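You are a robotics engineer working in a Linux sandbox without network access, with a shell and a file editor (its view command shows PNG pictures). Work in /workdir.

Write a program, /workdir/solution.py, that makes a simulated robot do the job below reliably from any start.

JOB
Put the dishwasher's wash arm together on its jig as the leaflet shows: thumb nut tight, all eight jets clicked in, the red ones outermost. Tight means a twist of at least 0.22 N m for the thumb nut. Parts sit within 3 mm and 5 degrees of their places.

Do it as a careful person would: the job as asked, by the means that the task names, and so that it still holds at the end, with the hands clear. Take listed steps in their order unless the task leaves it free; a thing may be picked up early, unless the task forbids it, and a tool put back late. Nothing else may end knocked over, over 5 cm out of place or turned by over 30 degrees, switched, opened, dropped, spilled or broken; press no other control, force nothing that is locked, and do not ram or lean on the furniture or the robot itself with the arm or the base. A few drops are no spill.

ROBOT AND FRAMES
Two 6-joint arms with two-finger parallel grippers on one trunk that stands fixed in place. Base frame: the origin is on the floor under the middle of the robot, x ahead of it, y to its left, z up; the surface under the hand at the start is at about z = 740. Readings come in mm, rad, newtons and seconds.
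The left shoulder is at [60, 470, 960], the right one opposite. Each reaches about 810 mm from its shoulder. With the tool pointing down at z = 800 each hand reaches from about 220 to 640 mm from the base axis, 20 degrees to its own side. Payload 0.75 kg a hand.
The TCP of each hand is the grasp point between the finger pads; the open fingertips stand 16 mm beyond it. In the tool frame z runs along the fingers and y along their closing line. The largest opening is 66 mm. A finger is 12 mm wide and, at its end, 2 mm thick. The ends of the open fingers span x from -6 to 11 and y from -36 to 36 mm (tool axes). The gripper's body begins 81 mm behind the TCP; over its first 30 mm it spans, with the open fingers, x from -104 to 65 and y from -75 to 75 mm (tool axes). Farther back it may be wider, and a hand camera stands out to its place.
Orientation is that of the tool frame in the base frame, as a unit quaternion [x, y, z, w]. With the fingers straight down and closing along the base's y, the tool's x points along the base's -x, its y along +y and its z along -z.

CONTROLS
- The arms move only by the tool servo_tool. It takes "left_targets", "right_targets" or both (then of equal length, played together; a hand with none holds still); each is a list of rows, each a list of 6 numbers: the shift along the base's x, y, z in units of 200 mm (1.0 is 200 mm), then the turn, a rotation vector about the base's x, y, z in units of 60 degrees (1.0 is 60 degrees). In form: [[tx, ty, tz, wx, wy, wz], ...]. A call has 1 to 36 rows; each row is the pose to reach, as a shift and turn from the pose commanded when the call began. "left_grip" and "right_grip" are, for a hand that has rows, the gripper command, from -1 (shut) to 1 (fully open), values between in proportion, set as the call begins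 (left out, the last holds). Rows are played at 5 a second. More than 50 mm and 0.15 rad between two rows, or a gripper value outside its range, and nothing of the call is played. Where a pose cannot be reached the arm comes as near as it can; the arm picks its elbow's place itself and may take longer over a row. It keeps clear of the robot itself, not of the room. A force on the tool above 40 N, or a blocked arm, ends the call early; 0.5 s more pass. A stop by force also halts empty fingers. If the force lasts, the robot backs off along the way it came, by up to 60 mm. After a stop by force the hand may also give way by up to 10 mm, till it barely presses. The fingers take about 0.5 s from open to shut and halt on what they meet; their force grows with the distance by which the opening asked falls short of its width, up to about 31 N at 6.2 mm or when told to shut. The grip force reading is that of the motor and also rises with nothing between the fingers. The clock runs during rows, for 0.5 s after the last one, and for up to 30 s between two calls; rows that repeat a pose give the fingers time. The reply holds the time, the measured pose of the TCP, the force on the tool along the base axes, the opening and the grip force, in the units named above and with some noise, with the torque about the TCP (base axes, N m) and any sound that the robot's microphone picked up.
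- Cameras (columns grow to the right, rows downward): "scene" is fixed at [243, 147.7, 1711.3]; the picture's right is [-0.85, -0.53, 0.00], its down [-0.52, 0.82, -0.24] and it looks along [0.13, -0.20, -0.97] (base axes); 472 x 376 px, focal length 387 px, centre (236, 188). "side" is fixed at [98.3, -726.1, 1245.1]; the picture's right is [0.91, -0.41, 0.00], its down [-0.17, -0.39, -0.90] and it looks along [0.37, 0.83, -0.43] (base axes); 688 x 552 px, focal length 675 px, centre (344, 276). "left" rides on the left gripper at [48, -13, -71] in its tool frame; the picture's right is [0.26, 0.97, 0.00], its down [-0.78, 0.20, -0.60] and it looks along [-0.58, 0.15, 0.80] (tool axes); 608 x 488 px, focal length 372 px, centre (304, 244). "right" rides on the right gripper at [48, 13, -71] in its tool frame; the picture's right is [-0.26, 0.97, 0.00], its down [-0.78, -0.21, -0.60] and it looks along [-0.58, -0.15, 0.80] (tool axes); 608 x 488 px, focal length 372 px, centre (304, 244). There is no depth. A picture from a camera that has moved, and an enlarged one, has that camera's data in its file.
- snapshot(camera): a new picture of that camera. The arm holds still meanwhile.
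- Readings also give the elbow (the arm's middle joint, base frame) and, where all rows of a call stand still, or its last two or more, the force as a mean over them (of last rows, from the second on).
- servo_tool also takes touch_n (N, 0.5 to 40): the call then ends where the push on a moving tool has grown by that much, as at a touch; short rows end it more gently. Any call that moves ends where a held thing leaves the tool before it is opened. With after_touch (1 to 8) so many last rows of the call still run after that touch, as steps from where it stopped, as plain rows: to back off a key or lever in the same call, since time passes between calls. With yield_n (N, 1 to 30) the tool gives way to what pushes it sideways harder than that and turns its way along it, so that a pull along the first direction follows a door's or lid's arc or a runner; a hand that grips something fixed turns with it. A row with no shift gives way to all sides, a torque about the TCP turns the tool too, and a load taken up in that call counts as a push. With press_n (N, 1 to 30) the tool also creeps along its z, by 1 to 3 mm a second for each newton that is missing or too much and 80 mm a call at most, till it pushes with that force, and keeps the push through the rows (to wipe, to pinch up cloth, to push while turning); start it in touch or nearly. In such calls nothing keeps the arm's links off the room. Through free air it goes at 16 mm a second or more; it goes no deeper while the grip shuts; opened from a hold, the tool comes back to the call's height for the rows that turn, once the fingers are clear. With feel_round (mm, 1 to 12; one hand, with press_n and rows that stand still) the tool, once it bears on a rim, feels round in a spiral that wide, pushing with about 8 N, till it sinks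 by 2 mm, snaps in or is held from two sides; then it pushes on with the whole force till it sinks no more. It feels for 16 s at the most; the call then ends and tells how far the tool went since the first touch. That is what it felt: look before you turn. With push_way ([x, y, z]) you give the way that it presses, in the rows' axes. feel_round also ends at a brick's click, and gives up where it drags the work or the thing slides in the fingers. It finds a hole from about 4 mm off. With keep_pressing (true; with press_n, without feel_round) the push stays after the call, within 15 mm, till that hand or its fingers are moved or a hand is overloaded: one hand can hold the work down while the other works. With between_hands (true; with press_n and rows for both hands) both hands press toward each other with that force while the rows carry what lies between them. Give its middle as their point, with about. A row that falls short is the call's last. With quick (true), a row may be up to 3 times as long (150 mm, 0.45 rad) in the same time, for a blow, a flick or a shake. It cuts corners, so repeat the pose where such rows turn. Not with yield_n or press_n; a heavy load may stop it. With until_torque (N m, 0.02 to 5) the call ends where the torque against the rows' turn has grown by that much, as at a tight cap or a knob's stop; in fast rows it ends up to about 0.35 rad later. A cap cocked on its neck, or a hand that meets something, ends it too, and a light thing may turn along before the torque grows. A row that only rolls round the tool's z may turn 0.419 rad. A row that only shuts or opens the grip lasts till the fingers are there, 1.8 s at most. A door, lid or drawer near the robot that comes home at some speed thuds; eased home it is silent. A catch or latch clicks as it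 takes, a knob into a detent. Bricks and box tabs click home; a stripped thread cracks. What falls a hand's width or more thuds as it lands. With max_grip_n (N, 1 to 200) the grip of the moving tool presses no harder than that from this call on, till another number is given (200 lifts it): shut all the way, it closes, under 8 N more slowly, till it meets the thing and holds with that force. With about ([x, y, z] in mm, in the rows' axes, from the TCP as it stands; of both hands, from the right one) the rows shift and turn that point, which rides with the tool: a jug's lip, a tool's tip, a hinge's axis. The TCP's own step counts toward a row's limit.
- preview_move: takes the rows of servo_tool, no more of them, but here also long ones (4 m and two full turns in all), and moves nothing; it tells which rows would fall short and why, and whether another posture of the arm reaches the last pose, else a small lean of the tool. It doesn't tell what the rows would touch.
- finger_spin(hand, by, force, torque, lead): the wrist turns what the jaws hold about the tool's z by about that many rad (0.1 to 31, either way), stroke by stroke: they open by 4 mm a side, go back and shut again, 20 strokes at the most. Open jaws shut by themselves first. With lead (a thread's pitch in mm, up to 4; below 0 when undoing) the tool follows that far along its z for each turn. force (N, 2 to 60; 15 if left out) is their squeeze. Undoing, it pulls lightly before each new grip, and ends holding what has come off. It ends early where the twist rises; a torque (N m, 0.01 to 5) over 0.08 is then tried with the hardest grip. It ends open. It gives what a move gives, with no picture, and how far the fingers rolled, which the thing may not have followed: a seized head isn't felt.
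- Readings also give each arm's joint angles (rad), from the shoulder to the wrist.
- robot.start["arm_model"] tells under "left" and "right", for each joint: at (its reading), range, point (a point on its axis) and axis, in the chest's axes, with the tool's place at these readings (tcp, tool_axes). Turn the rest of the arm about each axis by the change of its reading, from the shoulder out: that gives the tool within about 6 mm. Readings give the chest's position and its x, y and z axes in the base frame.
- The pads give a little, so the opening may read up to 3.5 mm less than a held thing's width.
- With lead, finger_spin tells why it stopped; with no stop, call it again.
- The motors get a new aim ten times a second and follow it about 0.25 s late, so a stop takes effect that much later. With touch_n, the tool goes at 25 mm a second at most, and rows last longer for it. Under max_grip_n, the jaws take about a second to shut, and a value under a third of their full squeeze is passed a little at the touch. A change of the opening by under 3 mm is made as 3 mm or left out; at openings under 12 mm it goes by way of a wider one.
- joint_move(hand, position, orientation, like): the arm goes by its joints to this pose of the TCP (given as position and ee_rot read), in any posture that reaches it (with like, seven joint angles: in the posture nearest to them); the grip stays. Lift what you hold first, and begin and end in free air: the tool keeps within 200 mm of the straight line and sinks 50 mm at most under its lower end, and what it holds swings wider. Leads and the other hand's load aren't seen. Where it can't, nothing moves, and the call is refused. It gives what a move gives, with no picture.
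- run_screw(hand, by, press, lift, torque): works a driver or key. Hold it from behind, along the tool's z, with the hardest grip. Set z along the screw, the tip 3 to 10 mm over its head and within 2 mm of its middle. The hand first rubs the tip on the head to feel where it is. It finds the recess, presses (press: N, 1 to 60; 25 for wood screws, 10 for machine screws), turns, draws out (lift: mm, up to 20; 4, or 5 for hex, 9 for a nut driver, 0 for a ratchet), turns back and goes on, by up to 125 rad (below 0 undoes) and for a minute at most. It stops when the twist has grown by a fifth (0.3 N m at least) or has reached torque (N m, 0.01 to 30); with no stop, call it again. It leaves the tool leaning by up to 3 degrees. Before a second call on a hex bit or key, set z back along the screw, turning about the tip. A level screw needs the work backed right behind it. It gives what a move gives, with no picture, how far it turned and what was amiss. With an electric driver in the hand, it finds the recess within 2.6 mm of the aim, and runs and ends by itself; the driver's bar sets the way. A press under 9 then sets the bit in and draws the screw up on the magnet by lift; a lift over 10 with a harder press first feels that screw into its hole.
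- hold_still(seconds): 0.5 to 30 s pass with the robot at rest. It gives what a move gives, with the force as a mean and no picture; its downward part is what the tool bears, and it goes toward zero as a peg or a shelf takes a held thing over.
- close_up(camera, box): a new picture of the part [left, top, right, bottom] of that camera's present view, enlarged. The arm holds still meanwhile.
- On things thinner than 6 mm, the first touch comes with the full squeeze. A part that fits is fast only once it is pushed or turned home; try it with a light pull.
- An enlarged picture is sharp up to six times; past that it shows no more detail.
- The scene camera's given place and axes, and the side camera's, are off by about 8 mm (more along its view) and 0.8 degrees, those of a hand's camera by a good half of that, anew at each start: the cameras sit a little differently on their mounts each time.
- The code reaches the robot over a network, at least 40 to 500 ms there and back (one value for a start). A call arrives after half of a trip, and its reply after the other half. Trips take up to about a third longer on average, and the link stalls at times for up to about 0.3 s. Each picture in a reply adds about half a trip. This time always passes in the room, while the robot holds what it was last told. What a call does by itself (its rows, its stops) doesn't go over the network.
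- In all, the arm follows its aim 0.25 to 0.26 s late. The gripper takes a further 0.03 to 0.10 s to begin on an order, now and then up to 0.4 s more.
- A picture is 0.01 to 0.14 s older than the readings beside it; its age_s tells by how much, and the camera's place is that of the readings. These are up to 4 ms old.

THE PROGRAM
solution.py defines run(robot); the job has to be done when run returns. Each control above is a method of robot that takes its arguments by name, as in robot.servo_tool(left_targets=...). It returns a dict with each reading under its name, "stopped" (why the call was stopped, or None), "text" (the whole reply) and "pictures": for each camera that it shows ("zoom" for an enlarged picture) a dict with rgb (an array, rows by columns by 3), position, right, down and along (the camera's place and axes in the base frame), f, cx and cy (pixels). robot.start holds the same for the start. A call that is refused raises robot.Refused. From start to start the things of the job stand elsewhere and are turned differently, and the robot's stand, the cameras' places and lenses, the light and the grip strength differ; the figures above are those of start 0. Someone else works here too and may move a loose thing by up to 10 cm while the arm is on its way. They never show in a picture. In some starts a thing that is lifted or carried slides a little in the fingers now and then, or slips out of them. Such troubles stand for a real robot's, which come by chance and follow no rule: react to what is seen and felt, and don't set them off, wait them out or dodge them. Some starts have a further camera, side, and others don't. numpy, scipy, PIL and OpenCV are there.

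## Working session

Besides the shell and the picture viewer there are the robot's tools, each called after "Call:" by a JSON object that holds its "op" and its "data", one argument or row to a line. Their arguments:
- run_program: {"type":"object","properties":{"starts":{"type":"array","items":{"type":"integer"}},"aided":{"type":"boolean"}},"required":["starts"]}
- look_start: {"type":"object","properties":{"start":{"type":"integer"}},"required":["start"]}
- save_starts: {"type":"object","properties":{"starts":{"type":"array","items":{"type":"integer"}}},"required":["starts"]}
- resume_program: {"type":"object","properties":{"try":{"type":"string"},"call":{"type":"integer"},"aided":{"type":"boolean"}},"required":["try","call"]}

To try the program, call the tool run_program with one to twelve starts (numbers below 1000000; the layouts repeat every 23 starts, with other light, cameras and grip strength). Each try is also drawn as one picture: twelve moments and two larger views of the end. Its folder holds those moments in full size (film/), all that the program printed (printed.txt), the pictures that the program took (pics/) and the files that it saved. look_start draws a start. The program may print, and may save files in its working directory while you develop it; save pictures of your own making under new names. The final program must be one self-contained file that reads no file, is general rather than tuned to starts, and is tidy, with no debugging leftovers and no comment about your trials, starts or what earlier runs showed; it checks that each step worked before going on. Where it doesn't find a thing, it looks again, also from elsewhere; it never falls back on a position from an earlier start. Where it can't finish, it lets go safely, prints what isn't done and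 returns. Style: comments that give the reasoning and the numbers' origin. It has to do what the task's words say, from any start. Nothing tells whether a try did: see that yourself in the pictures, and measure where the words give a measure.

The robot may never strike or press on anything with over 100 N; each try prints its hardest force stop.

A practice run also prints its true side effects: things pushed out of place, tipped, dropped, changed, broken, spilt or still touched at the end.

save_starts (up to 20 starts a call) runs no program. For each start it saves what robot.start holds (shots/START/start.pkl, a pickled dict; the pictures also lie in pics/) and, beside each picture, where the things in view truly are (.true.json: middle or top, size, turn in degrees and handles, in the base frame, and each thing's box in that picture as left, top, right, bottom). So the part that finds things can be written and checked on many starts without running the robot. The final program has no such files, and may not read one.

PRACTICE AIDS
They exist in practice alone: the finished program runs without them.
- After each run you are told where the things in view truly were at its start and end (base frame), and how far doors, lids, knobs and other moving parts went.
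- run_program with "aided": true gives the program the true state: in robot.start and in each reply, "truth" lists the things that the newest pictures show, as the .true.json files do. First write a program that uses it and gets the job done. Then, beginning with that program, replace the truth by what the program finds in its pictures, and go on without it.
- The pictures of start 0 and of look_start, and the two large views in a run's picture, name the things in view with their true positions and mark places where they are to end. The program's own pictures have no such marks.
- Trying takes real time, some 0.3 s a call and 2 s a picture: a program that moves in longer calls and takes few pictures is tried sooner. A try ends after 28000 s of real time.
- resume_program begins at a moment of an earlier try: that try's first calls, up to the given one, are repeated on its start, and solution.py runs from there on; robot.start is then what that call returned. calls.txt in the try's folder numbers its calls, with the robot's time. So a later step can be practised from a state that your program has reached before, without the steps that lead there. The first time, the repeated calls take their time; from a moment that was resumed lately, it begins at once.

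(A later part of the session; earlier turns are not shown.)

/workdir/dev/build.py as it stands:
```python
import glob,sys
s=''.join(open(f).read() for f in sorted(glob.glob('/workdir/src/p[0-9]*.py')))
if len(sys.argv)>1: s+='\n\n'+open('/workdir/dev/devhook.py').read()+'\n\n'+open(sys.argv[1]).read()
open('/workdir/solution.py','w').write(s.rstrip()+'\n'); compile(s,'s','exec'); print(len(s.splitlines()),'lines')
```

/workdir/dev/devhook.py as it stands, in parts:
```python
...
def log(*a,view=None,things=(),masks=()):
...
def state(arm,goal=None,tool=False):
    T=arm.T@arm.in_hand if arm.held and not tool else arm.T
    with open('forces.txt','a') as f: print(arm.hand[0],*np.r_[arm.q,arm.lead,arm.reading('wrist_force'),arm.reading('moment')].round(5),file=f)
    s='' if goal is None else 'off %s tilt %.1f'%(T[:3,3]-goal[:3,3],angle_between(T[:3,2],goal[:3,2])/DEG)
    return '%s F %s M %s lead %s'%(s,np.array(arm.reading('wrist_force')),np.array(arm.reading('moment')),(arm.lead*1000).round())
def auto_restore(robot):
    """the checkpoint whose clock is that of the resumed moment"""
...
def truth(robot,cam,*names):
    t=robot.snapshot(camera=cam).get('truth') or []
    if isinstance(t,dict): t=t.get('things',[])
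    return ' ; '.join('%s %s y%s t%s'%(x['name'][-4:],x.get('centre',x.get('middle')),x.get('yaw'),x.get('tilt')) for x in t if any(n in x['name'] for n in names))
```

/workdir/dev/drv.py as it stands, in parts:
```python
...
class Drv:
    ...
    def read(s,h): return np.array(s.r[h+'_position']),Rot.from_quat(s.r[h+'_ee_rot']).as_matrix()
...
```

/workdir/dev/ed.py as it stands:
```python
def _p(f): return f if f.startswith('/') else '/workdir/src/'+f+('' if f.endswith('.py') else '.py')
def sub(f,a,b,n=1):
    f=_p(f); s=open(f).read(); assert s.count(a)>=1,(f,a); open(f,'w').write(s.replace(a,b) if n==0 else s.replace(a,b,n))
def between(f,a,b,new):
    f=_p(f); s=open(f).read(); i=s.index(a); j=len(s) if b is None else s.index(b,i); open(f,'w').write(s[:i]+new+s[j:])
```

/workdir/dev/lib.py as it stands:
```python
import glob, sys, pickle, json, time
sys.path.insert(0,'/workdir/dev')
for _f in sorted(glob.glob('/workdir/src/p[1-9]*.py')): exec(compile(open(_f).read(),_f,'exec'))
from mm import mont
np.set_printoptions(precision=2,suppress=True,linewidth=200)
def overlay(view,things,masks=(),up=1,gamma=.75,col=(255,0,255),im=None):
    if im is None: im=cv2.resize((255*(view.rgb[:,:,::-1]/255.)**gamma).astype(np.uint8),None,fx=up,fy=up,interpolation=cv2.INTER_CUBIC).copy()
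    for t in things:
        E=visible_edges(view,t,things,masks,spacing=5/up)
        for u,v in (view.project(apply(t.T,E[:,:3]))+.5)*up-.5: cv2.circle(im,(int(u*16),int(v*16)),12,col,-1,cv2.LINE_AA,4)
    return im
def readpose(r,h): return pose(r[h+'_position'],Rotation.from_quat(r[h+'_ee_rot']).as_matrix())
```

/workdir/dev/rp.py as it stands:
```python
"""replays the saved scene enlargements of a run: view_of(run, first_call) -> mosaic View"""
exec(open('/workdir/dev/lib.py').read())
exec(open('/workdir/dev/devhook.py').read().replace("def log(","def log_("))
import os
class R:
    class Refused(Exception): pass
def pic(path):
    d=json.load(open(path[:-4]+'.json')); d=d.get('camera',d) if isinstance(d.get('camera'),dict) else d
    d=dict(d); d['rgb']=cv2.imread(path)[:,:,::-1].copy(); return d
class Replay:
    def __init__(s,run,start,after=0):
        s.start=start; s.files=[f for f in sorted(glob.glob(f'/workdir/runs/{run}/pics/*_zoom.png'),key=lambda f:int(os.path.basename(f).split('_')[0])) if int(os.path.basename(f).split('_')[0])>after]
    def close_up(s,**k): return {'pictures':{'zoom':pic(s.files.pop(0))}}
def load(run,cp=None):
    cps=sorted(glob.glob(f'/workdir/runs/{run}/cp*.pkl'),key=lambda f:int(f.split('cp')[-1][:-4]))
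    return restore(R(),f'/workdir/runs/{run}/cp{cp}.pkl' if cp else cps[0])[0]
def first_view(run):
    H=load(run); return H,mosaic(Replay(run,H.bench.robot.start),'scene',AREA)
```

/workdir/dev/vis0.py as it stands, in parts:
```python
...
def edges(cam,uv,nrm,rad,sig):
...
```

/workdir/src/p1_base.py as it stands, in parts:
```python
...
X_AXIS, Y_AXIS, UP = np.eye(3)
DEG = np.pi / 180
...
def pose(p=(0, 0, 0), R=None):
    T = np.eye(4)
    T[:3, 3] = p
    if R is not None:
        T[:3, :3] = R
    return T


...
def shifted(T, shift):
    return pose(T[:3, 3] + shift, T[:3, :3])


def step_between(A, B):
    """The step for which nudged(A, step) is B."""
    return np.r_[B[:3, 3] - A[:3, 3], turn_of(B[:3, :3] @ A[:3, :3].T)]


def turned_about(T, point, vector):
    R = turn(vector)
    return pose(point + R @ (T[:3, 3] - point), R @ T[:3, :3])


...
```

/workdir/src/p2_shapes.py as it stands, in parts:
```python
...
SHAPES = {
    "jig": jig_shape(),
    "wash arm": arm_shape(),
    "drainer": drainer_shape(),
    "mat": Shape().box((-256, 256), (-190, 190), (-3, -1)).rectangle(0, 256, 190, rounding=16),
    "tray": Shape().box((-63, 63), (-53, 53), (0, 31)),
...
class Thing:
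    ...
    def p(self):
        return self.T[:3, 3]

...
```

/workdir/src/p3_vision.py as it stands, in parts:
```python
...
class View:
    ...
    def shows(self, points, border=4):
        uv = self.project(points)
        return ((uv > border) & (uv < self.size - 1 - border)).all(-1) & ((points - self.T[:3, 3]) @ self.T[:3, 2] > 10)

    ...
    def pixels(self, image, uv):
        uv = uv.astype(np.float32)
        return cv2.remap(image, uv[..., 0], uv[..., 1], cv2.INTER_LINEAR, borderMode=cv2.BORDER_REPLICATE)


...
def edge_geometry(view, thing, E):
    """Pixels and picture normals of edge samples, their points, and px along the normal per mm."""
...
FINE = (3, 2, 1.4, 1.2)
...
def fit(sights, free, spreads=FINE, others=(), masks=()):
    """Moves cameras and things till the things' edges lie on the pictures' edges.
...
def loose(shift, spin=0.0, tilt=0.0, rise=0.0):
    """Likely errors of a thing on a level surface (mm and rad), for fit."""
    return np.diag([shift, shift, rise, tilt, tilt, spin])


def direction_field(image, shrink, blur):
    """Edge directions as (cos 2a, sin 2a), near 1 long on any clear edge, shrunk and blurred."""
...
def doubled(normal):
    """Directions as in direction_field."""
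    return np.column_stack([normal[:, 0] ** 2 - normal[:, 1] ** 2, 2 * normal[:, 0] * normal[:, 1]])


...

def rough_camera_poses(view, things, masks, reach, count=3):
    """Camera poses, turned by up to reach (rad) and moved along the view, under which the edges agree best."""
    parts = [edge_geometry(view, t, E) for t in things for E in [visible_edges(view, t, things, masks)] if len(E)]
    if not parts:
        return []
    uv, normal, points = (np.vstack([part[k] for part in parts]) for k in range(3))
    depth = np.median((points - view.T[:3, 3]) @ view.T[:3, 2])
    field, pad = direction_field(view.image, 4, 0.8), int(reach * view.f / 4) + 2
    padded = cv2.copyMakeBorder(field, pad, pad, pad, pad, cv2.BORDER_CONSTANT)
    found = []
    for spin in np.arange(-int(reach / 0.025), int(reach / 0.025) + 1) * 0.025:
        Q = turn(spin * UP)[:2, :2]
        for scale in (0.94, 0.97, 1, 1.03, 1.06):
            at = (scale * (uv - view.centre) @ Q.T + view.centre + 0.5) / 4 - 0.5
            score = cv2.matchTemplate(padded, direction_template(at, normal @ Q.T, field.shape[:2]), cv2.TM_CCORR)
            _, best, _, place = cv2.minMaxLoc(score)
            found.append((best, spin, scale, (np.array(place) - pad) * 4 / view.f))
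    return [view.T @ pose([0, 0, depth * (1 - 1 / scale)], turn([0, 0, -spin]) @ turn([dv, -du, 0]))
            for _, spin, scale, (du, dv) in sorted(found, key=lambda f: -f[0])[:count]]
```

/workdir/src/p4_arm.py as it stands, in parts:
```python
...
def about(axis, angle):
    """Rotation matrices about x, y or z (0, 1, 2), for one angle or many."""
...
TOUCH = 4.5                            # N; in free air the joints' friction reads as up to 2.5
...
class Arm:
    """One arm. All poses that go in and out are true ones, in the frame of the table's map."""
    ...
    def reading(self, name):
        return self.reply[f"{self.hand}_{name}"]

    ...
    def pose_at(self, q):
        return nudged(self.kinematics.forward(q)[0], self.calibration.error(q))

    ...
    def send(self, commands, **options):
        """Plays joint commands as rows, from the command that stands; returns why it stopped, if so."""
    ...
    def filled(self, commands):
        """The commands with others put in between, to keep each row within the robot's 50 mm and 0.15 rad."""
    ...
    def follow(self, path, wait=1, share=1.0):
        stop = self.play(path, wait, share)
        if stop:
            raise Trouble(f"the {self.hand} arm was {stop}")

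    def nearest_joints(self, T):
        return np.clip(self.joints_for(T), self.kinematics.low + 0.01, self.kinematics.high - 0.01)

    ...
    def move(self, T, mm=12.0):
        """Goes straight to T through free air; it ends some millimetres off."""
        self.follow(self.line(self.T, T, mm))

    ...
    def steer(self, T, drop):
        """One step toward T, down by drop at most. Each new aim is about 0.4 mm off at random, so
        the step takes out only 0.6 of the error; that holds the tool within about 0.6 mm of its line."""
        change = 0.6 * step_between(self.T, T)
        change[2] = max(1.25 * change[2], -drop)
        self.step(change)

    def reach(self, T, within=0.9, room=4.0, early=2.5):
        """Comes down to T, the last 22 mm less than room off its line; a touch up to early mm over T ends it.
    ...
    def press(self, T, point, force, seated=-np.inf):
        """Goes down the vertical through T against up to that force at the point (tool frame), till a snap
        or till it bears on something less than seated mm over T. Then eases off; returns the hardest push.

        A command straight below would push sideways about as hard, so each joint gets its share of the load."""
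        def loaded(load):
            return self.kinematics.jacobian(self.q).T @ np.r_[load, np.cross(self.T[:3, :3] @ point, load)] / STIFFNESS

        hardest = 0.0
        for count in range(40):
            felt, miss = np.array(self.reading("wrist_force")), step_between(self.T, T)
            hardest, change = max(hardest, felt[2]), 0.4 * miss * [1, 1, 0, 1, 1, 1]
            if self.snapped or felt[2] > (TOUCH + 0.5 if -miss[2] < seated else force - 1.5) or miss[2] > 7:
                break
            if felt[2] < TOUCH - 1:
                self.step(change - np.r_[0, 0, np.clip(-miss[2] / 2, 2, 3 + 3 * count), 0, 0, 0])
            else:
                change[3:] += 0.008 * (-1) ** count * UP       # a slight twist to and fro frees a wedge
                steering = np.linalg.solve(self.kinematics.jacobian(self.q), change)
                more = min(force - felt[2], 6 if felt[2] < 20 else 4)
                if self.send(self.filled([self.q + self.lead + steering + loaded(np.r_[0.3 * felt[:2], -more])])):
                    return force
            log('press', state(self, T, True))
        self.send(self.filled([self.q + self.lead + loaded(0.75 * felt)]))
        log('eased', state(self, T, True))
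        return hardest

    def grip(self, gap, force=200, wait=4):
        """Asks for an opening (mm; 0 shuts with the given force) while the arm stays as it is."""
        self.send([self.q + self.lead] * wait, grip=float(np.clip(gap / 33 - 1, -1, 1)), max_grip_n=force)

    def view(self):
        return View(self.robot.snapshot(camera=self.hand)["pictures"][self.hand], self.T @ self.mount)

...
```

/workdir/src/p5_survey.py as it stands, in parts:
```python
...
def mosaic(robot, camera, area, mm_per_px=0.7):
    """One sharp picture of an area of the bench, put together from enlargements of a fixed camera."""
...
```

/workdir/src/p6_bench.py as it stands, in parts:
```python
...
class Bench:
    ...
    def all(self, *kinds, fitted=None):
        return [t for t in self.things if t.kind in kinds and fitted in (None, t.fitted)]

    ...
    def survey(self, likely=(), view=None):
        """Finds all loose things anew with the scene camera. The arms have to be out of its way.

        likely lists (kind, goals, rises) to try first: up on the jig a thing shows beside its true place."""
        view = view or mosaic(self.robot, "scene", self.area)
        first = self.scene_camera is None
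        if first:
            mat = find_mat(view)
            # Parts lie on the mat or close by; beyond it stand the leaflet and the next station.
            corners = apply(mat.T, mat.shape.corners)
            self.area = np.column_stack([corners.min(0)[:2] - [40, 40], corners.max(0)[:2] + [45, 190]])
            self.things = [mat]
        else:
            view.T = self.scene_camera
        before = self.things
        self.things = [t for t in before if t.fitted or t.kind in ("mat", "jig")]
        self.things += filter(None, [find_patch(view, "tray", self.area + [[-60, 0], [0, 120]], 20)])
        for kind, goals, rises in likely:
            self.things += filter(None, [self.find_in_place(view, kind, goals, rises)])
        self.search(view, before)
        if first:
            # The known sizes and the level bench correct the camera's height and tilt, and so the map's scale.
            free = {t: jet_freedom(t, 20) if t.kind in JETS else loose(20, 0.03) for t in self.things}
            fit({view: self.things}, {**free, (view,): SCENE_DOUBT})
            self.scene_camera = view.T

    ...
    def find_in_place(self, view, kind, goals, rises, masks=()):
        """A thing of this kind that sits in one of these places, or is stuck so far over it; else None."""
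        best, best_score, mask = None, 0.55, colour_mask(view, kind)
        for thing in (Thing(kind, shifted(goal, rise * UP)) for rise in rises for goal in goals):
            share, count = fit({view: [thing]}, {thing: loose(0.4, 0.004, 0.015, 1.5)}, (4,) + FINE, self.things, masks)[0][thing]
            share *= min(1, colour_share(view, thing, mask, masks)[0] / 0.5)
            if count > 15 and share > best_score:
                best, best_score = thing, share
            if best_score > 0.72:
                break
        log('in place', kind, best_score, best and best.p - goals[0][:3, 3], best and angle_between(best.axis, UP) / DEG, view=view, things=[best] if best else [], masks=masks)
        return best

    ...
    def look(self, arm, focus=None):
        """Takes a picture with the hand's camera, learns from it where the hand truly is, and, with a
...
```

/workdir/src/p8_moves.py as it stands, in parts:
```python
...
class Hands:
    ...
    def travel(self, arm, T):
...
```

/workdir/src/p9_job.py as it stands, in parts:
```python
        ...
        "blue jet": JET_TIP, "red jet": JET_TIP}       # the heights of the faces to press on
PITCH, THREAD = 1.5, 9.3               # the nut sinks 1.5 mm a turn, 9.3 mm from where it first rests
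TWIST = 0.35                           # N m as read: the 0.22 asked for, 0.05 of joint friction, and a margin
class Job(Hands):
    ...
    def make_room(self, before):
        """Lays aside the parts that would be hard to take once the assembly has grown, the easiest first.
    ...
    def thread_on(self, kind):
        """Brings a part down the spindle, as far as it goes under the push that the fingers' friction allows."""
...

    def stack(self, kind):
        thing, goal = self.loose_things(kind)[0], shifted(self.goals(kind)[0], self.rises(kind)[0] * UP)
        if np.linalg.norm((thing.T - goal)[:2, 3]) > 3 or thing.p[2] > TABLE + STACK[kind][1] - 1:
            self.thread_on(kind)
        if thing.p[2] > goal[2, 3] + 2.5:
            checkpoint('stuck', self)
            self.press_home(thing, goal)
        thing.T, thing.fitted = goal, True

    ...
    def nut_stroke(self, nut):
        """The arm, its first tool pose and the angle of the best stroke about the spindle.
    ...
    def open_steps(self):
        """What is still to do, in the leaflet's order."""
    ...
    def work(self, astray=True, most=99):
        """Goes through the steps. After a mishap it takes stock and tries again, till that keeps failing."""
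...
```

```bash
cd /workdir
python - <<'EOF'
exec(open('dev/ed.py').read())
sub('p3_vision','''def rough_camera_poses(''','''def best_match(view, kind, poses):
    """Of many poses, the one at which this kind's edges agree best with the picture's."""
    field, E = direction_field(view.image, 1, 2), SHAPES[kind].edges[::4]

    def agreement(T):
        uv, normal, points, _ = edge_geometry(view, Thing(kind, T), E)
        return (view.pixels(field, uv[None])[0] * doubled(normal)).sum(1) @ view.shows(points)

    return max(poses, key=agreement)


def rough_camera_poses(''')
sub('p6_bench','''        for kind, goals, rises in likely:
            self.things +=''','''        for kind, goals, rises in likely:
            if kind == "wash arm":             # over the forks it is free to swing round the spindle
                swung = [goals[0] @ pose(rise * UP, about(2, a * DEG)) for rise in rises for a in range(-90, 90)]
                goals, rises = [best_match(view, kind, swung)], [0]
            self.things +=''')
EOF
grep -n 'CHECKPOINT stock' runs/042_start7[456]/log.txt runs/035_start72/log.txt | cut -c1-100 | head -30
cat > dev/w9.py <<'EOF'
exec(open('/workdir/dev/rp.py').read())
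import re
for run in sys.argv[1:]:
    txt=open(f'/workdir/runs/{run}/log.txt').read()
    cps=[int(m) for m in re.findall(r'CHECKPOINT stock call (\d+)',txt)][1:5]
    zs=sorted(int(os.path.basename(f).split('_')[0]) for f in glob.glob(f'/workdir/runs/{run}/pics/*_zoom.png'))
    firsts=[z for i,z in enumerate(zs) if i and z-zs[i-1]>2]
    for cp,z in zip(cps,firsts):
        H=load(run,cp); b=H.bench
        if b.all('wash arm',fitted=True) or not b.all('bush',fitted=True): continue
        v=mosaic(Replay(run,b.robot.start,z-1),'scene',b.area); v.T=b.scene_camera
        b.things=[t for t in b.things if t.fitted or t.kind in('mat','jig')]
        goal=H.goals('wash arm')[0]; t=time.process_time()
        T=best_match(v,'wash arm',[goal@pose(r*UP,about(2,a*DEG)) for r in H.rises('wash arm') for a in range(-90,90)])
        th=Thing('wash arm',T); s=fit({v:[th]},{th:loose(0.4,0.004,0.015,1.5)},(4,)+FINE,b.things)[0][th]
        print(run,cp,step_between(goal,T)*[1,1,1,57,57,57],step_between(goal,th.T)*[1,1,1,57,57,57],np.round(s,2),'%.1fs'%(time.process_time()-t))
EOF
python dev/w9.py 042_start76 042_start75 042_start74 035_start72
```

```text
runs/042_start74/log.txt:11:  92  CHECKPOINT stock call 57 clock 112.70
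runs/042_start74/log.txt:48: 210  CHECKPOINT stock call 109 clock 241.10
runs/042_start74/log.txt:128: 388  CHECKPOINT stock call 207 clock 446.30
runs/042_start74/log.txt:185: 496  CHECKPOINT stock call 277 clock 575.20
runs/042_start75/log.txt:11:  78  CHECKPOINT stock call 61 clock 88.80
runs/042_start75/log.txt:92: 201  CHECKPOINT stock call 160 clock 216.30
runs/042_start75/log.txt:135: 261  CHECKPOINT stock call 215 clock 283.50
runs/042_start76/log.txt:11:  84  CHECKPOINT stock call 60 clock 97.10
runs/042_start76/log.txt:200: 396  CHECKPOINT stock call 284 clock 436.30
runs/042_start76/log.txt:209: 417  CHECKPOINT stock call 302 clock 462.00
runs/042_start76/log.txt:218: 437  CHECKPOINT stock call 320 clock 487.90
runs/042_start76/log.txt:227: 457  CHECKPOINT stock call 338 clock 513.10
runs/042_start76/log.txt:236: 477  CHECKPOINT stock call 356 clock 538.60
runs/042_start76/log.txt:245: 496  CHECKPOINT stock call 374 clock 564.00
runs/042_start76/log.txt:254: 516  CHECKPOINT stock call 392 clock 589.60
runs/035_start72/log.txt:11: 113  CHECKPOINT stock call 60 clock 97.00
runs/035_start72/log.txt:139: 399  CHECKPOINT stock call 218 clock 323.90
runs/035_start72/log.txt:145: 427  CHECKPOINT stock call 240 clock 353.60
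runs/035_start72/log.txt:151: 455  CHECKPOINT stock call 262 clock 382.80
runs/035_start72/log.txt:157: 485  CHECKPOINT stock call 284 clock 412.60
runs/035_start72/log.txt:163: 517  CHECKPOINT stock call 306 clock 442.00
runs/035_start72/log.txt:169: 549  CHECKPOINT stock call 328 clock 471.80
runs/035_start72/log.txt:175: 580  CHECKPOINT stock call 350 clock 501.60
042_start76 284 [ 0.    0.   12.    0.    0.   11.94] [-0.59  0.19 16.65  0.82 -1.8  12.03] [  0.95 369.  ] 0.6s
042_start76 302 [ 0.    0.   12.    0.    0.   11.94] [-0.59  0.18 16.66  0.8  -1.79 12.03] [  0.96 369.  ] 0.6s
042_start76 320 [ 0.    0.   12.    0.    0.   11.94] [-0.6   0.2  16.65  0.82 -1.78 12.03] [  0.96 369.  ] 0.6s
042_start76 338 [ 0.    0.   12.    0.    0.   11.94] [-0.59  0.18 16.71  0.81 -1.81 12.03] [  0.95 369.  ] 0.6s
042_start75 160 [ 0.  0. 51.  0.  0.  0.] [ 0.02  0.16 51.09 -0.06 -0.37  0.  ] [  0.22 369.  ] 0.6s
042_start75 215 [0.   0.   9.   0.   0.   0.99] [ 0.15  0.32  9.06 -2.88 -0.89  0.66] [  0.67 369.  ] 0.6s
042_start74 207 [ 0.  0. 39.  0.  0.  0.] [ 0.2  -0.13 39.43  0.21 -0.01  0.04] [  0.23 369.  ] 0.6s
035_start72 218 [ 0.    0.   12.    0.    0.   -0.99] [ 0.37  0.56 13.72 -1.88 -2.76 -1.06] [  0.8 369. ] 0.6s
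035_start72 240 [ 0.    0.   12.    0.    0.   -0.99] [ 0.38  0.56 13.71 -1.87 -2.75 -1.06] [  0.81 369.  ] 0.6s
035_start72 262 [ 0.    0.   12.    0.    0.   -0.99] [ 0.37  0.55 13.74 -1.88 -2.78 -1.06] [  0.8 369. ] 0.6s
035_start72 284 [ 0.    0.   12.    0.    0.   -0.99] [ 0.37  0.56 13.72 -1.88 -2.76 -1.06] [  0.8 369. ] 0.6s
```

```bash
cd /workdir; python - <<'EOF'
exec(open('dev/ed.py').read())
sub('p4_arm','''        self.send(self.filled([self.q + self.lead + loaded(0.75 * felt)]))
        log('eased', state(self, T, True))
''','''        # Fingers that open under a load rub along the thing, and spin it.
        for _ in range(4):
            self.send(self.filled([self.q + self.lead + loaded(0.75 * felt)]))
            felt = np.array(self.reading("wrist_force"))
            log('eased', state(self, T, True))
            if felt[2] < TOUCH - 2:
                break
''')
sub('p9_job','''    def stack(self, kind):
''','''    def swing_back(self, bar, goal):
        """Where the wash arm has swung round the spindle, turns it by its boss till it is over the forks."""
        axis = goal[:3, 3]
        while True:
            along = goal[:3, :3].T @ bar.T[:3, 0]
            swing = np.arctan(along[1] / along[0])
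            if abs(swing) < 1.5 * DEG:         # the prongs' slopes catch 2.6 degrees
                return
            # The boss is about as wide as the nut, which is held 11.5 mm lower over its underside.
            arm, first, angle = self.nut_stroke(Thing("thumb nut", pose(np.r_[axis[:2], bar.p[2] + 11.5])))
            swing, lift = np.clip(swing, -angle, angle), max(axis[2] + PRONGS + 3 - bar.p[2], 1) * UP
            first = turned_about(first, axis, (swing - angle) / 2 * UP)
            log('swing back', arm.hand, swing / DEG, angle / DEG, lift)
            arm.grip(48, wait=1)
            self.travel(arm, shifted(first, 25 * UP))
            self.bench.look(arm)
            arm.reach(first, 1.5, early=6)
            arm.grip(0)
            first = shifted(arm.T, lift)
            arm.move(first, 3)
            arm.follow([arm.nearest_joints(turned_about(first, axis, -a * UP)) for a in np.linspace(0, swing, 16)])
            for _ in range(3):
                arm.steer(turned_about(first, axis, -swing * UP), 1)
            arm.grip(48)
            arm.move(shifted(arm.T, 25 * UP), 8)
            bar.T = shifted(turned_about(bar.T, axis, -swing * UP), lift)

    def stack(self, kind):
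''')
sub('p9_job','''            self.thread_on(kind)
        if thing.p[2] > goal[2, 3] + 2.5:
''','''            self.thread_on(kind)
        if kind == "wash arm":
            self.swing_back(thing, goal)
        if thing.p[2] > goal[2, 3] + 2.5:
''')
sub('p9_job','''PITCH, THREAD = 1.5, 9.3 ''','''PRONGS = 13.4                          # so far the forks' prongs reach over the seated wash arm's underside
PITCH, THREAD = 1.5, 9.3 ''')
sub('p6_bench','''        for thing in (Thing(kind, shifted(goal, rise * UP)) for rise in rises for goal in goals):
            share, count = fit({view: [thing]}, {thing: loose(0.4, 0.004, 0.015, 1.5)}, (4,) + FINE, self.things, masks)[0][thing]
''','''        # Stuck part way down the bush, the wash arm may lean by 3 degrees.
        freedom = loose(0.4, 0.008, 0.025, 1.5) if kind == "wash arm" else loose(0.4, 0, 0.015, 1.5)
        for thing in (Thing(kind, shifted(goal, rise * UP)) for rise in rises for goal in goals):
            share, count = fit({view: [thing]}, {thing: freedom}, (4,) + FINE, self.things, masks)[0][thing]
''')
EOF
sed -i 's/loose(0.4,0.004,0.015,1.5)/loose(0.4,0.008,0.025,1.5)/' dev/w9.py; python dev/w9.py 042_start75 035_start72 | head -4; sed -n '112,145p' runs/042_start75/log.txt | sed 's/  */ /g' | cut -c1-130
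cat > dev/e33.py <<'EOF'
def run(robot):
    H=auto_restore(robot)[0]
    H.work(True,1)
    print('open',[s[0] for s in H.open_steps()][:2])
EOF
python dev/build.py dev/e33.py
```

```text
042_start75 160 [ 0.  0. 51.  0.  0.  0.] [ 0.08  0.15 51.22  0.02 -0.7   0.02] [  0.22 369.  ] 0.6s
042_start75 215 [0.   0.   9.   0.   0.   0.99] [ 0.41  0.18 10.94 -4.27 -2.54  0.48] [  0.74 369.  ] 0.6s
035_start72 218 [ 0.    0.   12.    0.    0.   -0.99] [ 0.86  0.51 14.25 -2.33 -4.54 -1.08] [  0.83 369.  ] 0.6s
035_start72 240 [ 0.    0.   12.    0.    0.   -0.99] [ 0.85  0.51 14.22 -2.33 -4.51 -1.08] [  0.83 369.  ] 0.6s
 227 #031 look left unsure 0.004 score 0.91 [-0.12 0.07 0.14 0.01 -0.04 -0.02]
 227 #032 held wash arm [0.81] [-0. 0.02 0.14 -0.01 0.1 0.01]
 227 line up [ -0.11 -0.44 -18.9 0.22 0.39 0.23]
 230 #033 look left unsure 0.004 score 0.91 [ 0.02 0.2 0.2 0.04 -0.08 -0.03]
 230 #034 held wash arm [0.82] [-0.04 0.05 0.01 -0.06 -0.09 -0.09]
 230 line up [ 1.7 -0.45 -13.29 0.3 0.19 -0.29]
 231 lower 0 off [-1.87 0.47 42.36] tilt 0.2 F [ 0.4 -0.1 -0.6] M [ 0.1 0.09 -0.03] lead [ 3. 20. 2. -13. -4. 10.]
 232 lower 0 off [-0.08 -0.37 39.49] tilt 0.6 F [-0.2 -0.4 -0.5] M [0.1 0.09 0. ] lead [ 3. 21. 2. -12. -1. 5.]
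 233 lower 0 off [ 0.38 0.08 34.71] tilt 0.5 F [ 1.1 1.1 -0.3] M [0.08 0.13 0. ] lead [ 3. 20. 2. -18. 2. 13.]
 233 lower 0 off [-0.16 0.1 30.31] tilt 0.3 F [ 0.2 -1.1 -1.4] M [0.08 0.09 0. ] lead [ 4. 20. -0. -19. 4. 14.]
 234 lower 0 off [-0.3 0.1 29.35] tilt 0.4 F [ 0.7 -0.5 -0.4] M [ 0.1 0.11 -0.01] lead [ 4. 23. -3. -18. 5. 10.]
 235 lower 0 off [-0.61 0.1 26.53] tilt 0.3 F [-0.1 -0.1 -0.9] M [ 0.06 0.09 -0.04] lead [ 4. 22. -3. -15. 3. 7.]
 236 lower 0 off [-0.48 0.35 24.22] tilt 0.3 F [-0.5 0. -0.7] M [ 0.1 0.11 -0.01] lead [ 4. 23. -4. -18. 3. 11.]
 237 lower 0 off [-0.15 0.42 22.46] tilt 0.3 F [-0.3 0.3 -0.1] M [0.04 0.14 0.01] lead [ 4. 23. -4. -27. 1. 20.]
 238 press off [ 0.18 0.23 22.26] tilt 0.5 F [-2. 1.7 4. ] M [ 0.15 0.15 -0.05] lead [ 5. 29. -4. -33. 0. 27.]
 239 press off [-0.18 0.2 19.35] tilt 0.5 F [ 0.5 -0.4 5.3] M [-0.01 -0.09 0. ] lead [ 3. 37. -2. -17. 16. 12.]
 240 press off [-0.32 0.82 17.02] tilt 0.1 F [ 1. -1.5 10.1] M [-0.16 -0.11 0.03] lead [ 3. 47. 2. -12. 24. 8.]
 242 press off [-1.1 1.43 15.69] tilt 0.4 F [ 3.2 -0.4 10.2] M [-0.15 -0.24 0.08] lead [ 1. 60. 3. -4. 30. 3.]
 243 press off [-2.38 2.54 12.33] tilt 0.8 F [ 2.7 -0.8 14.6] M [-0.09 -0.18 0. ] lead [ 4. 69. 5. -17. 28. 15.]
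 245 eased off [-2.48 2.76 12.42] tilt 0.8 F [-3.4 0.7 8.8] M [-0.19 -0.12 -0.04] lead [ 6. 45. -9. -19. 15. 18.]
 249 #035 in place wash arm 0.55 None None
 249 TROUBLE put the wash arm on the wash arm isn't in its place 
 260 #036 in place wash arm 0.68 [-0.33 -0.31 16.15] 4.50
 261 CHECKPOINT stock call 215 clock 283.50
 261 CHECKPOINT stuck call 215 clock 283.50
 268 #037 look left unsure 0.006 score 0.60 [ 0.24 -0.17 0.11 0.2 -0.02 -0.03]
 268 r [ 1.05 1.75 -12.75] [-2.3 1.1 0. ] [ -2. -12. 5. 10. -4. -14.] [ 1. 1. -1. -1. -1. -1.]
 269 r [ -1.3 0.3 -10.65] [-2.1 1.9 0.8] [ -5. -7. 5. 17. -0. -14.] [ 1. 1. -1. 1. -1. -1.]
 269 r [-1.24 -1.48 -2.58] [-5.8 4.4 -0.6] [-11. -13. 5. 16. -0. -16.] [-1. 1. -1. 1. -1. -1.]
 270 r [-0.31 -0.46 -2.28] [-2.5 1.7 0.5] [-10. -12. 8. 17. -5. -16.] [-1. 1. -1. 1. -1. -1.]
 270 reach 4 [ 0.14 0.8 0.19 -0.01 0.3 0.04]
 271 press off [-0.61 -0.54 23.25] tilt 0.2 F [ 0. -0.4 1.1] M [ 0.03 0.07 -0.04] lead [ -4. -8. 9. 12. 1. -14.]
 271 press off [-0.58 -0.13 18.65] tilt 0.2 F [ 1.5 -1.2 1.4] M [ 0.1 0.1 -0.03] lead [ -4. -3. 4. 12. 3. -14.]
 272 press off [ 1.53 -0.95 13.48] tilt 0.8 F [ 2.9 -2.2 6.6] M [ 0.05 -0.02 -0.02] lead [ -5. 2. 7. 13. 7. -17.]
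2297 lines
```

Call:
{"op": "resume_program", "data": {
  "try": "042_start76",
  "call": 284
}}

```text
start 76: the program ran to its end; ended at 518 s after 58 calls; force stops 0; side effects: none; picture: runs/044_start76/film.png
truly, at the start (base frame, mm): bearing bush middle [410.0, 51.0, 758.0], turned -32.0 degrees; wash arm middle [634.0, 233.0, 755.0], turned 99.0 degrees; thrust ring middle [349.0, 64.0, 747.0], turned -32.0 degrees; thumb nut middle [344.0, 0.0, 750.0], turned 63.0 degrees; blue jet middle [488.0, 86.0, 756.0], turned 130.0 degrees; blue jet middle [467.0, 6.0, 750.0], turned -146.0 degrees; blue jet middle [324.0, -146.0, 750.0], turned -64.0 degrees; red jet middle [510.0, 225.0, 750.0], turned 61.0 degrees; blue jet middle [454.0, 135.0, 750.0], turned 9.0 degrees; blue jet middle [519.0, -76.0, 750.0], turned -138.0 degrees; blue jet middle [552.0, 110.0, 756.0], turned 33.0 degrees; red jet middle [318.0, 250.0, 750.0], turned -69.0 degrees; jet drainer middle [395.0, 210.0, 749.0], turned -90.0 degrees; scrap tray middle [435.0, 450.0, 756.0], turned -90.0 degrees
truly, at the end (base frame, mm): bearing bush middle [520.0, 90.0, 788.0], turned -15.0 degrees; wash arm middle [520.0, 90.0, 794.0], turned 90.0 degrees; thrust ring middle [349.0, 64.0, 747.0], turned -32.0 degrees; thumb nut middle [344.0, 0.0, 750.0], turned 63.0 degrees; blue jet middle [472.0, 245.0, 750.0], turned -149.0 degrees; blue jet middle [467.0, 6.0, 750.0], turned -146.0 degrees; blue jet middle [324.0, -146.0, 750.0], turned -64.0 degrees; red jet middle [553.0, 307.0, 750.0], turned -180.0 degrees; blue jet middle [454.0, 135.0, 750.0], turned 9.0 degrees; blue jet middle [415.0, -12.0, 750.0], turned 0.0 degrees; blue jet middle [492.0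, 307.0, 750.0], turned -30.0 degrees; red jet middle [318.0, 250.0, 750.0], turned -69.0 degrees
open ['make room', 'put the thrust ring on']
```

```bash
cd /workdir; dev/L 044_start76 | grep -v ' r \[' | cut -c1-120
```

```text
 42 restored /workdir/runs/042_start76/log.txt 284
 50 #001 in place wash arm 0.94 [-0.63 0.2 2.38] 2.51
 50 CHECKPOINT stock call 295 clock 442.60
 51 swing back left 12.15 135.00 [0. 0. 1.]
 57 #002 look left unsure 0.006 score 0.70 [-0.92 -0.07 0.49 0.08 -0.16 0.07]
 59 reach 5 [0.42 -0.71 -1.3 0.17 -0.04 0.17]
 73 CHECKPOINT stuck call 312 clock 473.00
 79 #003 look left unsure 0.006 score 0.78 [0.02 -0.4 0.14 0.03 0.04 -0.08]
 83 reach 6 [0.71 0.16 -0.58 -0.12 -0.12 0.1]
 84 press off [-0.12 -0.39 25.72] tilt 0.1 F [-1.7 -0.4 0.6] M [0.08 0.09 -0.03] lead [7. -5. 23. -15. -34. 10.]
 84 press off [1.13 -0.65 21.66] tilt 0.3 F [0.8 -1.3 1.6] M [0.1 0.1 -0.01] lead [7. -3. 26. -16. -32. 11.]
 85 press off [1.64 -0.84 14.85] tilt 0.4 F [-0.9 1.5 4.5] M [0.12 0.04 0.02] lead [6. -3. 33. -15. -36. 12.]
 86 press off [2.12 -1.21 14.22] tilt 0.9 F [2.4 -1.7 14.3] M [-0.01 -0.07 0.06] lead [6. 15. 25. -4. -13. 10.]
 87 press off [2.12 -0.39 13.87] tilt 0.7 F [0.8 -0.3 14.4] M [-0.07 -0.05 0.03] lead [4. 26. 32. 1. -13. -0.]
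 88 press off [0.22 2.15 6.38] tilt 0.6 F [1.5 -1.8 14.2] M [-0.12 -0.16 0.01] lead [4. 28. 33. 0. -12. 9.]
 89 press off [0.32 2.25 6.19] tilt 0.5 F [5.3 -3.8 22.3] M [0.06 -0.03 -0.03] lead [3. 38. 42. 2. -19. 2.]
 90 press off [0.4 2.14 6.] tilt 0.4 F [4.4 -1.5 24.7] M [-0.03 -0.01 0.01] lead [3. 49. 38. 1. -16. 11.]
 91 press off [0.49 2.15 5.91] tilt 0.4 F [4.1 -3.6 26.7] M [0.03 0.03 -0.08] lead [3. 55. 45. 4. -23. 4.]
 92 press off [0.46 1.48 0.71] tilt 0.4 F [8.2 -4.9 30.] M [0.05 0.05 -0.03] lead [5. 59. 36. 2. -8. 10.]
 94 eased off [0.63 0.77 0.88] tilt 0.2 F [-6.9 6. 7.4] M [0.04 -0.02 -0.02] lead [6. 6. 14. -13. -22. 11.]
 96 eased off [0.62 0.68 0.89] tilt 0.2 F [-2.7 0.4 4.] M [-0.04 -0.11 0.04] lead [7. -3. 15. -13. -13. 11.]
 98 eased off [-0.63 1.12 1.06] tilt 0.5 F [-4.7 3.2 0.9] M [-0.03 -0.1 0.02] lead [5. -10. 19. -18. -22. 12.]
 98 pressed 30.00 1.06
 100 CHECKPOINT DONE put the wash arm on call 337 clock 503.40
```

```bash
cd /workdir; cat > dev/e34.py <<'EOF'
def run(robot):
    H=auto_restore(robot)[0]
    old=Arm.follow
    def follow(s,path,*a,**k):
        if s.held and len(path)>6: log('PATH',*[(s.pose_at(q)@s.in_hand)[:3,3].round().astype(int) for q in path])
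        try: old(s,path,*a,**k)
        except Trouble:
            log('STOP',(s.T@s.in_hand)[:3,3],(s.T@s.in_hand)[:3,2])
            for i in range(12): log(truth(robot,'scene','red'))
            raise
    Arm.follow=follow
    try: H.make_room('bush')
    except Trouble as e: log(e)
EOF
python dev/build.py dev/e34.py
```

```text
2306 lines
```

Call:
{"op": "resume_program", "data": {
  "try": "042_start78",
  "call": 57,
  "aided": true
}}

```text
start 78: the program ran to its end; ended at 132 s after 39 calls; force stops 0; side effects: none; picture: runs/045_start78/film.png
truly, at the start (base frame, mm): bearing bush middle [497.0, 156.0, 758.0], turned 47.0 degrees; wash arm middle [580.0, 15.0, 755.0], turned 93.0 degrees; thrust ring middle [303.0, -141.0, 747.0], turned -34.0 degrees; thumb nut middle [380.0, -114.0, 750.0], turned 160.0 degrees; blue jet middle [413.0, 18.0, 750.0], turned 171.0 degrees; blue jet middle [498.0, 230.0, 750.0], turned -48.0 degrees; blue jet middle [291.0, -56.0, 750.0], turned 79.0 degrees; red jet middle [288.0, 135.0, 750.0], turned -19.0 degrees; blue jet middle [362.0, 259.0, 748.0], turned 131.0 degrees; blue jet middle [420.0, -210.0, 750.0], turned 163.0 degrees; blue jet middle [300.0, 228.0, 750.0], turned 162.0 degrees; red jet middle [500.0, 11.0, 756.0], turned 92.0 degrees; jet drainer middle [345.0, 110.0, 749.0], turned -90.0 degrees; scrap tray middle [385.0, 350.0, 756.0], turned -90.0 degrees
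truly, at the end (base frame, mm): bearing bush middle [497.0, 156.0, 758.0], turned 47.0 degrees; wash arm middle [580.0, 15.0, 755.0], turned 93.0 degrees; thrust ring middle [303.0, -141.0, 747.0], turned -34.0 degrees; thumb nut middle [380.0, -114.0, 750.0], turned 160.0 degrees; blue jet middle [413.0, 18.0, 750.0], turned 171.0 degrees; blue jet middle [498.0, 230.0, 750.0], turned -48.0 degrees; blue jet middle [291.0, -56.0, 750.0], turned 79.0 degrees; red jet middle [288.0, 135.0, 750.0], turned -19.0 degrees; blue jet middle [362.0, 259.0, 748.0], turned 131.0 degrees; blue jet middle [420.0, -210.0, 750.0], turned 163.0 degrees; blue jet middle [300.0, 228.0, 750.0], turned 162.0 degrees; red jet middle [550.0, 51.0, 750.0], turned 179.0 degrees; jet drainer middle [345.0, 110.0, 749.0], turned -90.0 degrees; wash arm leaflet middle [790.0, 52.0, 873.0], turned -88.0 degrees; scrap tray middle [385.0, 350.0, 756.0], turned -90.0 degrees
```

```bash
cd /workdir; grep -v ' r \[' runs/045_start78/log.txt | sed 's/  */ /g; s/\.0//g' | cut -c1-700 | head -40
```

```text
 44 restored /workdir/runs/042_start78/log.txt 57
 48 detour red jet [493. 3. 755.] l[8.6: 4.2 l28 g5 > 4.1 l30 g14]
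 60 #001 look left unsure 011 score 0.83 [-1.4 0.7 -0.12 -07 -04 0. ]
 60 locate red jet 0.83 74 []
 62 #002 look left unsure 005 score 0.81 [-0.3 09 0.16 09 04 -01]
 62 close 0.82 113
 69 reach 13 [ 0.29 -0.16 -0.25 0.17 -08 -0.13]
 70 gripped 15.50 29.70
 72 #003 held red jet [0.87] [ 09 06 -0.59 01 -0.94 04]
 73 PATH [490 5 782] [490 5 798] [490 5 820] [490 5 841] [490 5 857] [490 5 863] [490 6 863] [489 7 862] [488 8 861] [487 10 860] [485 13 858] [482 16 856] [480 20 853] [477 25 851] [474 31 848] [470 37 846] [467 44 843] [463 51 840] [460 59 838] [457 68 836] [454 77 834] [451 86 833] [448 96 833] [446 105 832] [444 115 833] [443 125 834] [441 134 835] [440 143 836] [439 151 839] [439 159 841] [438 166 843] [438 173 846] [438 179 849] [438 185 851] [438 189 854] [438 193 856] [438 197 858] [438 200 860] [438 202 861] [438 203 862] [439 204 863] [439 205 863] [439 205 860] [439 205 849] [439 205 833] [439 205 814] [439 205 796] [439 205 780] [439 205 769] [439 205 766]
 74 TEXT servo_tool stopped in row 7 (left hand): the held thing left the tool; the commanded pose is now the measured one
 74 STOP [490.19 4.86 862.42] [ 01 -1. -03]
 75 jet [288, 135, 750] y-19 t90 ; jet [550, 51, 750] y179 t90
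 75 jet [288, 135, 750] y-19 t90 ; jet [550, 51, 750] y179 t90
 75 jet [288, 135, 750] y-19 t90 ; jet [550, 51, 750] y179 t90
 76 jet [288, 135, 750] y-19 t90 ; jet [550, 51, 750] y179 t90
 76 jet [288, 135, 750] y-19 t90 ; jet [550, 51, 750] y179 t90
 76 jet [288, 135, 750] y-19 t90 ; jet [550, 51, 750] y179 t90
 76 jet [288, 135, 750] y-19 t90 ; jet [550, 51, 750] y179 t90
 77 jet [288, 135, 750] y-19 t90 ; jet [550, 51, 750] y179 t90
 77 jet [288, 135, 750] y-19 t90 ; jet [550, 51, 750] y179 t90
 77 jet [288, 135, 750] y-19 t90 ; jet [550, 51, 750] y179 t90
 77 jet [288, 135, 750] y-19 t90 ; jet [550, 51, 750] y179 t90
 78 jet [288, 135, 750] y-19 t90 ; jet [550, 51, 750] y179 t90
 78 the left arm was stopped in row 7 (left hand): the held thing left the tool; the commanded pose is now the measured one
```

```bash
cd /workdir; for d in runs/02[1-5]* runs/031* runs/034* runs/035* runs/042*; do [ -f $d/log.txt ] || continue; grep -n -E "TROUBLE.*(left the tool|isn't in the fingers|isn't seen in the fingers|shifted too far)" $d/log.txt | while read l; do n=${l%%:*}; p=$(head -$n $d/log.txt | grep -E ' (plan|detour) ' | tail -1 | sed 's/  */ /g' | cut -c1-60); echo "${d#runs/} L$n $(echo $l | sed 's/.*TROUBLE//; s/the .* arm was stopped in//; s/; the comm.*//' | cut -c1-80) <$p"; done; done; ls -d runs/02[1-5]* runs/031* runs/034* runs/035* runs/042* | wc -l; cat dev/sim.py
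```

```text
021_start0 L453  click in a blue jet the blue jet has shifted too far in the fingers <1216 detour blue jet [250. 122. 748.] l[12.6: 8.1 l21 g5 > 4
023_start1 L363  click in a blue jet the left arm was stopped: stopped in row 8 (left hand): the < 828 detour blue jet [511. 398. 749.] l[4.2: 0.7 l0 g14 > 3.
024_start11 L633  click in a blue jet the blue jet has shifted too far in the fingers <1370 detour blue jet [513. 152. 750.] l[7.7: 0.9 l31 g14 > 6
024_start5 L74  make room the red jet has shifted too far in the fingers < 164 detour red jet [711. 113. 749.] l[10.5: 3.7 l40 g15 > 3
024_start6 L272  put  row 8 (right hand): the held thing left the tool < 477 plan thumb nut [513. -63. 741.] r[3.9: 1.0 l40 g14 > 1.
024_start6 L471  click in a blue jet  row 9 (right hand): the held thing left the tool < 950 plan blue jet [ 420. -102. 750.] r[2.6: 1.2 l44 g14 > 1
024_start8 L27  put the bush on the bush isn't in the fingers < 99 plan bush [ 372. -154. 741.] r[2.4: 0.7 l25 g14 > 1.2 l2
024_start8 L75  put the bush on the bush isn't seen in the fingers < 144 plan bush [ 359. -120. 741.] r[2.4: 0.7 l20 g14 > 1.3 l
031_start25 L27  make room  row 16 (right hand): the held thing left the tool < 124 detour blue jet [ 522. -122. 749.] r[4.5: 1.7 l14 g5 > 
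031_start28 L83  make room the red jet has shifted too far in the fingers < 307 detour red jet [700. 124. 749.] l[11.9: 3.5 l41 g23 > 4
031_start29 L605  click in a blue jet the blue jet isn't seen in the fingers <1489 plan blue jet [295. 228. 749.] r[4.0: 2.6 l46 g14 > 1.4
031_start29 L716  click in a blue jet  row 10 (left hand): the held thing left the tool <1759 detour blue jet [415. -3. 749.] l[4.5: 1.2 l14 g14 > 3.
031_start31 L79  put  row 8 (right hand): the held thing left the tool < 180 plan wash arm [643. -31. 741.] r[7.1: 4.2 l40 g14 > 1.6
031_start32 L28  make room the red jet has shifted too far in the fingers < 136 detour red jet [502. 6. 755.] l[7.1: 1.8 l27 g16 > 3.1 
031_start32 L247  put  row 5 (right hand): the held thing left the tool < 611 plan thumb nut [ 349. -211. 741.] r[1.7: 0.6 l13 g14 > 
035_start25 L72  make room the blue jet has shifted too far in the fingers < 196 detour blue jet [479. 68. 755.] l[8.6: 2.9 l14 g5 > 5.7
035_start54 L653  click in a blue jet  row 11 (right hand): the held thing left the tool <1528 plan blue jet [373. -79. 750.] r[3.1: 1.3 l45 g14 > 1.8
042_start74 L182  make room the red jet has shifted too far in the fingers < 456 detour red jet [690. 122. 748.] l[15.9: 3.7 l43 g20 > 9
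042_start78 L31  make room  row 8 (left hand): the held thing left the tool < 89 detour red jet [493. 3. 755.] l[8.6: 4.2 l28 g5 > 4.1 l3
042_start94 L70  make room the blue jet has shifted too far in the fingers < 159 detour blue jet [470. 70. 755.] l[8.3: 2.4 l15 g5 > 5.9
71
"""offline planner test: python dev/sim.py 0 1 2 (real layouts) or 100 101 (random ones)"""
exec(open('/workdir/dev/lib.py').read())
from multiprocessing import Pool
OFF={0:(-3,-22),1:(13,-8),2:(1,-9),3:(6,16),4:(0,-14),5:(12,-12),6:(-4,18),7:(-9,-5),8:(7,10),9:(-3,16),10:(6,-5),11:(6,-11)}
def desc(p):
    if not p: return 'NONE'
    f=lambda s:'%.1f l%d'%(s.cost,angle_between(s.tool[:3,2],-UP)/DEG)
    return '%s%s%s[%.1f: h%.1f %s>%s]'%(p.thing.kind[:3],p.thing.p[:2].round().astype(int).tolist(),p.arm.hand[0],p.cost,p.hold.cost,f(p.pick),f(p.place))
class R:
    class Refused(Exception): pass
def layout(s):
    if s<12:
        K,area=pickle.load(open(f'/workdir/dev/map{s}.pkl','rb')); return [Thing(k,T) for k,T in K],area,OFF[s]
    g=np.random.default_rng(s); U=g.uniform
    j=np.array([U(420,530),U(-75,135),TABLE]); Q=turn(90*DEG*UP)
    th=[Thing('mat',pose(j-[16,0,0],Q)),Thing('tray',pose(j+[-77,358,0],Q)),Thing('jig',pose(j,Q)),Thing('drainer',pose(j+[-125,120,0],Q))]
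    def free(t,m):
        P=apply(t.T,t.shape.skin(5)); return all(o.distance(P).min()>m for o in th[1:] if not(o.kind=='jig' and t.kind in JETS)) and (t.kind not in JETS or th[2].distance(P[P[:,2]>TABLE+7]).min()>.3)
    def add(f,m):
        while True:
            t=f()
            if free(t,m) and min(np.hypot(t.p[0]-60,t.p[1]-470*k) for k in(-1,1))<(735 if t.kind in JETS else 720): th.append(t); return
    add(lambda:Thing('wash arm',pose(j+[U(75,130),U(-50,150),0],turn(U(75,105)*DEG*UP))),8)
    for k in ROUND: add(lambda:Thing(k,pose(j+[U(-190,40),U(-250,280) if g.random()<.2 else U(-250,0),0])),20)
    def jet(k):
        p=j+[U(-225,190) if g.random()<.3 else U(-200,60),U(-220,290),0]; p[2]=level_under(p,th[2:3])+JET_RADIUS
        return lying(k,p,U(0,7))
    for k,n in JETS.items():
        for _ in range(n): add(lambda:jet(k),5)
    c=apply(th[0].T,th[0].shape.corners)
    return th,np.column_stack([c.min(0)[:2]-[40,40],c.max(0)[:2]+[45,190]]),(0,0)
def risk(s,plan,above):
    if plan.thing.kind not in JETS: return
    arm=plan.arm; q0=arm.joints_for(shifted(plan.pick.tool,30*UP))
    Arm.q=property(lambda s:q0); Arm.gap=property(lambda s:16); arm.held,arm.in_hand=plan.thing,plan.hold.in_hand
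    keep=arm.calibration.P; arm.calibration.P=keep*0.004
    P=np.array([arm.pose_at(q)@arm.in_hand for q in s.way(arm,shifted(plan.place.tool,above*UP))]); arm.held=None; arm.calibration.P=keep
    h=P[:,2,3]-TABLE-8; m=h*(.35+.9*np.sin(2*np.arcsin(P[:,2,2].clip(-1,1)))**2)+15
    d=(P[:,:2,3]-s.bench.area[:,0]-25).clip(0); r=(.4*np.exp(-.9*d/m[:,None])).sum(1)
    s.risks.append((above,r.mean(),r.sum()/5,h.max(),len(P)/5))
class Sim(Job):
    def relay(s,plan):
        risk(s,plan,16); s.out.append('~'+desc(plan)); s.worst=max(s.worst,plan.pick.cost+plan.hold.cost); plan.thing.T=plan.place.T
    def shove(s,plan): s.out.append('~SHOVE[[9:'); plan.thing.T=shifted(plan.thing.T,(plan.place.tool-plan.pick.tool)[:3,3]*.9)
    def pick(s,plan,lift=0):
        s.worst=max(s.worst,plan.pick.cost+plan.hold.cost)
        if plan.cost>GOOD: s.out.append(desc(plan))
    def loose_things(s,kind): return s.bench.all(kind,fitted=False)
    def stack(s,kind):
        p=s.fetch(kind); risk(s,p,28); s.costs.append(p.cost); p.thing.T=shifted(p.place.T,0*UP); p.thing.fitted=True
    def insert(s,kind): s.stack(kind)
    def tighten(s,kind):
        a,f,ang=s.nut_stroke(s.bench.one(kind)); s.tight=True
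        if ang<1.8: s.out.append('stroke %.1f'%ang)
def make(s):
    r=R(); r.start=pickle.load(open(f'/workdir/shots/{s%12}/start.pkl','rb')); H=Sim(r); H.out=[]; H.risks=[]; H.costs=[]; H.worst=0
    H.bench.things,H.bench.area,off=layout(s)
    for a in H.arms: a.calibration.x[11:13]=off
    return H
def one(s):
    H=make(s); t0=time.time(); res='ok'
    while H.open_steps():
        name,step,kind=H.open_steps()[0]
        try: step(kind)
        except Trouble as e:
            res='FAIL '+str(e)+' '+str([(t.p[:2]-H.bench.one('jig').p[:2]).round().tolist()+[round(min(np.hypot(t.p[0]-60,t.p[1]-470*k) for k in(-1,1)))] for t in H.bench.all(kind,fitted=False)]); break
    return s,res,H.worst,time.time()-t0,H.out,H.risks,H.costs
if __name__=='__main__':
    v='-v' in sys.argv; S=eval(sys.argv[1]); n=0
    RS=[]; CS=[]
    for s,res,w,t,out,rs,cs in Pool(2).imap(one,S):
        n+=res=='ok'; RS+=rs; CS+=cs
        if v or res!='ok' or w>6: print(s,res,'worst %.1f t%d'%(w,t),'detours',sum(o[0]=='~' for o in out),*[o for o in out if v and(o[0]!='~' or float(o.split('[')[2].split(':')[0])>6)],flush=True)
    print('ok',n,'of',len(S))
    RS=np.array(RS)
    for a in(16,28): r=RS[RS[:,0]==a]; print(a,'per start %.1f'%(len(r)/len(S)),'risk/carry %.3f risk s %.3f height %.0f time %.1f'%tuple(r[:,1:].mean(0)))
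    print('costs',np.percentile(CS,[50,75,90,97,100]))
```

```bash
cd /workdir; python - <<'EOF'
s=open('dev/sim.py').read()
s=s.replace("    print('costs'","    for a in(16,28): print(a,'heights',np.sort(RS[RS[:,0]==a][:,3]).round().astype(int)[::1 if a==16 else 3].tolist())\n    print('costs'")
open('dev/sim.py','w').write(s)
EOF
time python dev/sim.py 'range(12)'
```

```text
5 ok worst 7.1 t43 detours 5
ok 12 of 12
16 per start 6.5 risk/carry 0.017 risk s 0.101 height 49 time 5.0
28 per start 8.0 risk/carry 0.070 risk s 0.473 height 109 time 7.0
16 heights [30, 30, 30, 30, 30, 30, 30, 30, 30, 30, 30, 30, 30, 30, 30, 30, 30, 30, 30, 30, 30, 30, 30, 30, 30, 30, 30, 30, 30, 30, 30, 30, 30, 30, 31, 31, 31, 31, 31, 31, 31, 31, 31, 31, 31, 31, 43, 44, 45, 45, 46, 46, 46, 46, 59, 78, 78, 78, 79, 79, 79, 79, 79, 79, 80, 81, 81, 81, 81, 82, 82, 84, 94, 95, 96, 97, 109, 129]
28 heights [82, 83, 83, 83, 83, 83, 83, 84, 84, 84, 98, 98, 98, 98, 98, 98, 99, 113, 113, 113, 113, 113, 113, 113, 113, 133, 133, 133, 134, 163, 163, 163]
costs [2.27 2.58 3.34 4.53 8.32]
real	4m41.532s
user	8m43.730s
sys	0m0.200s
```

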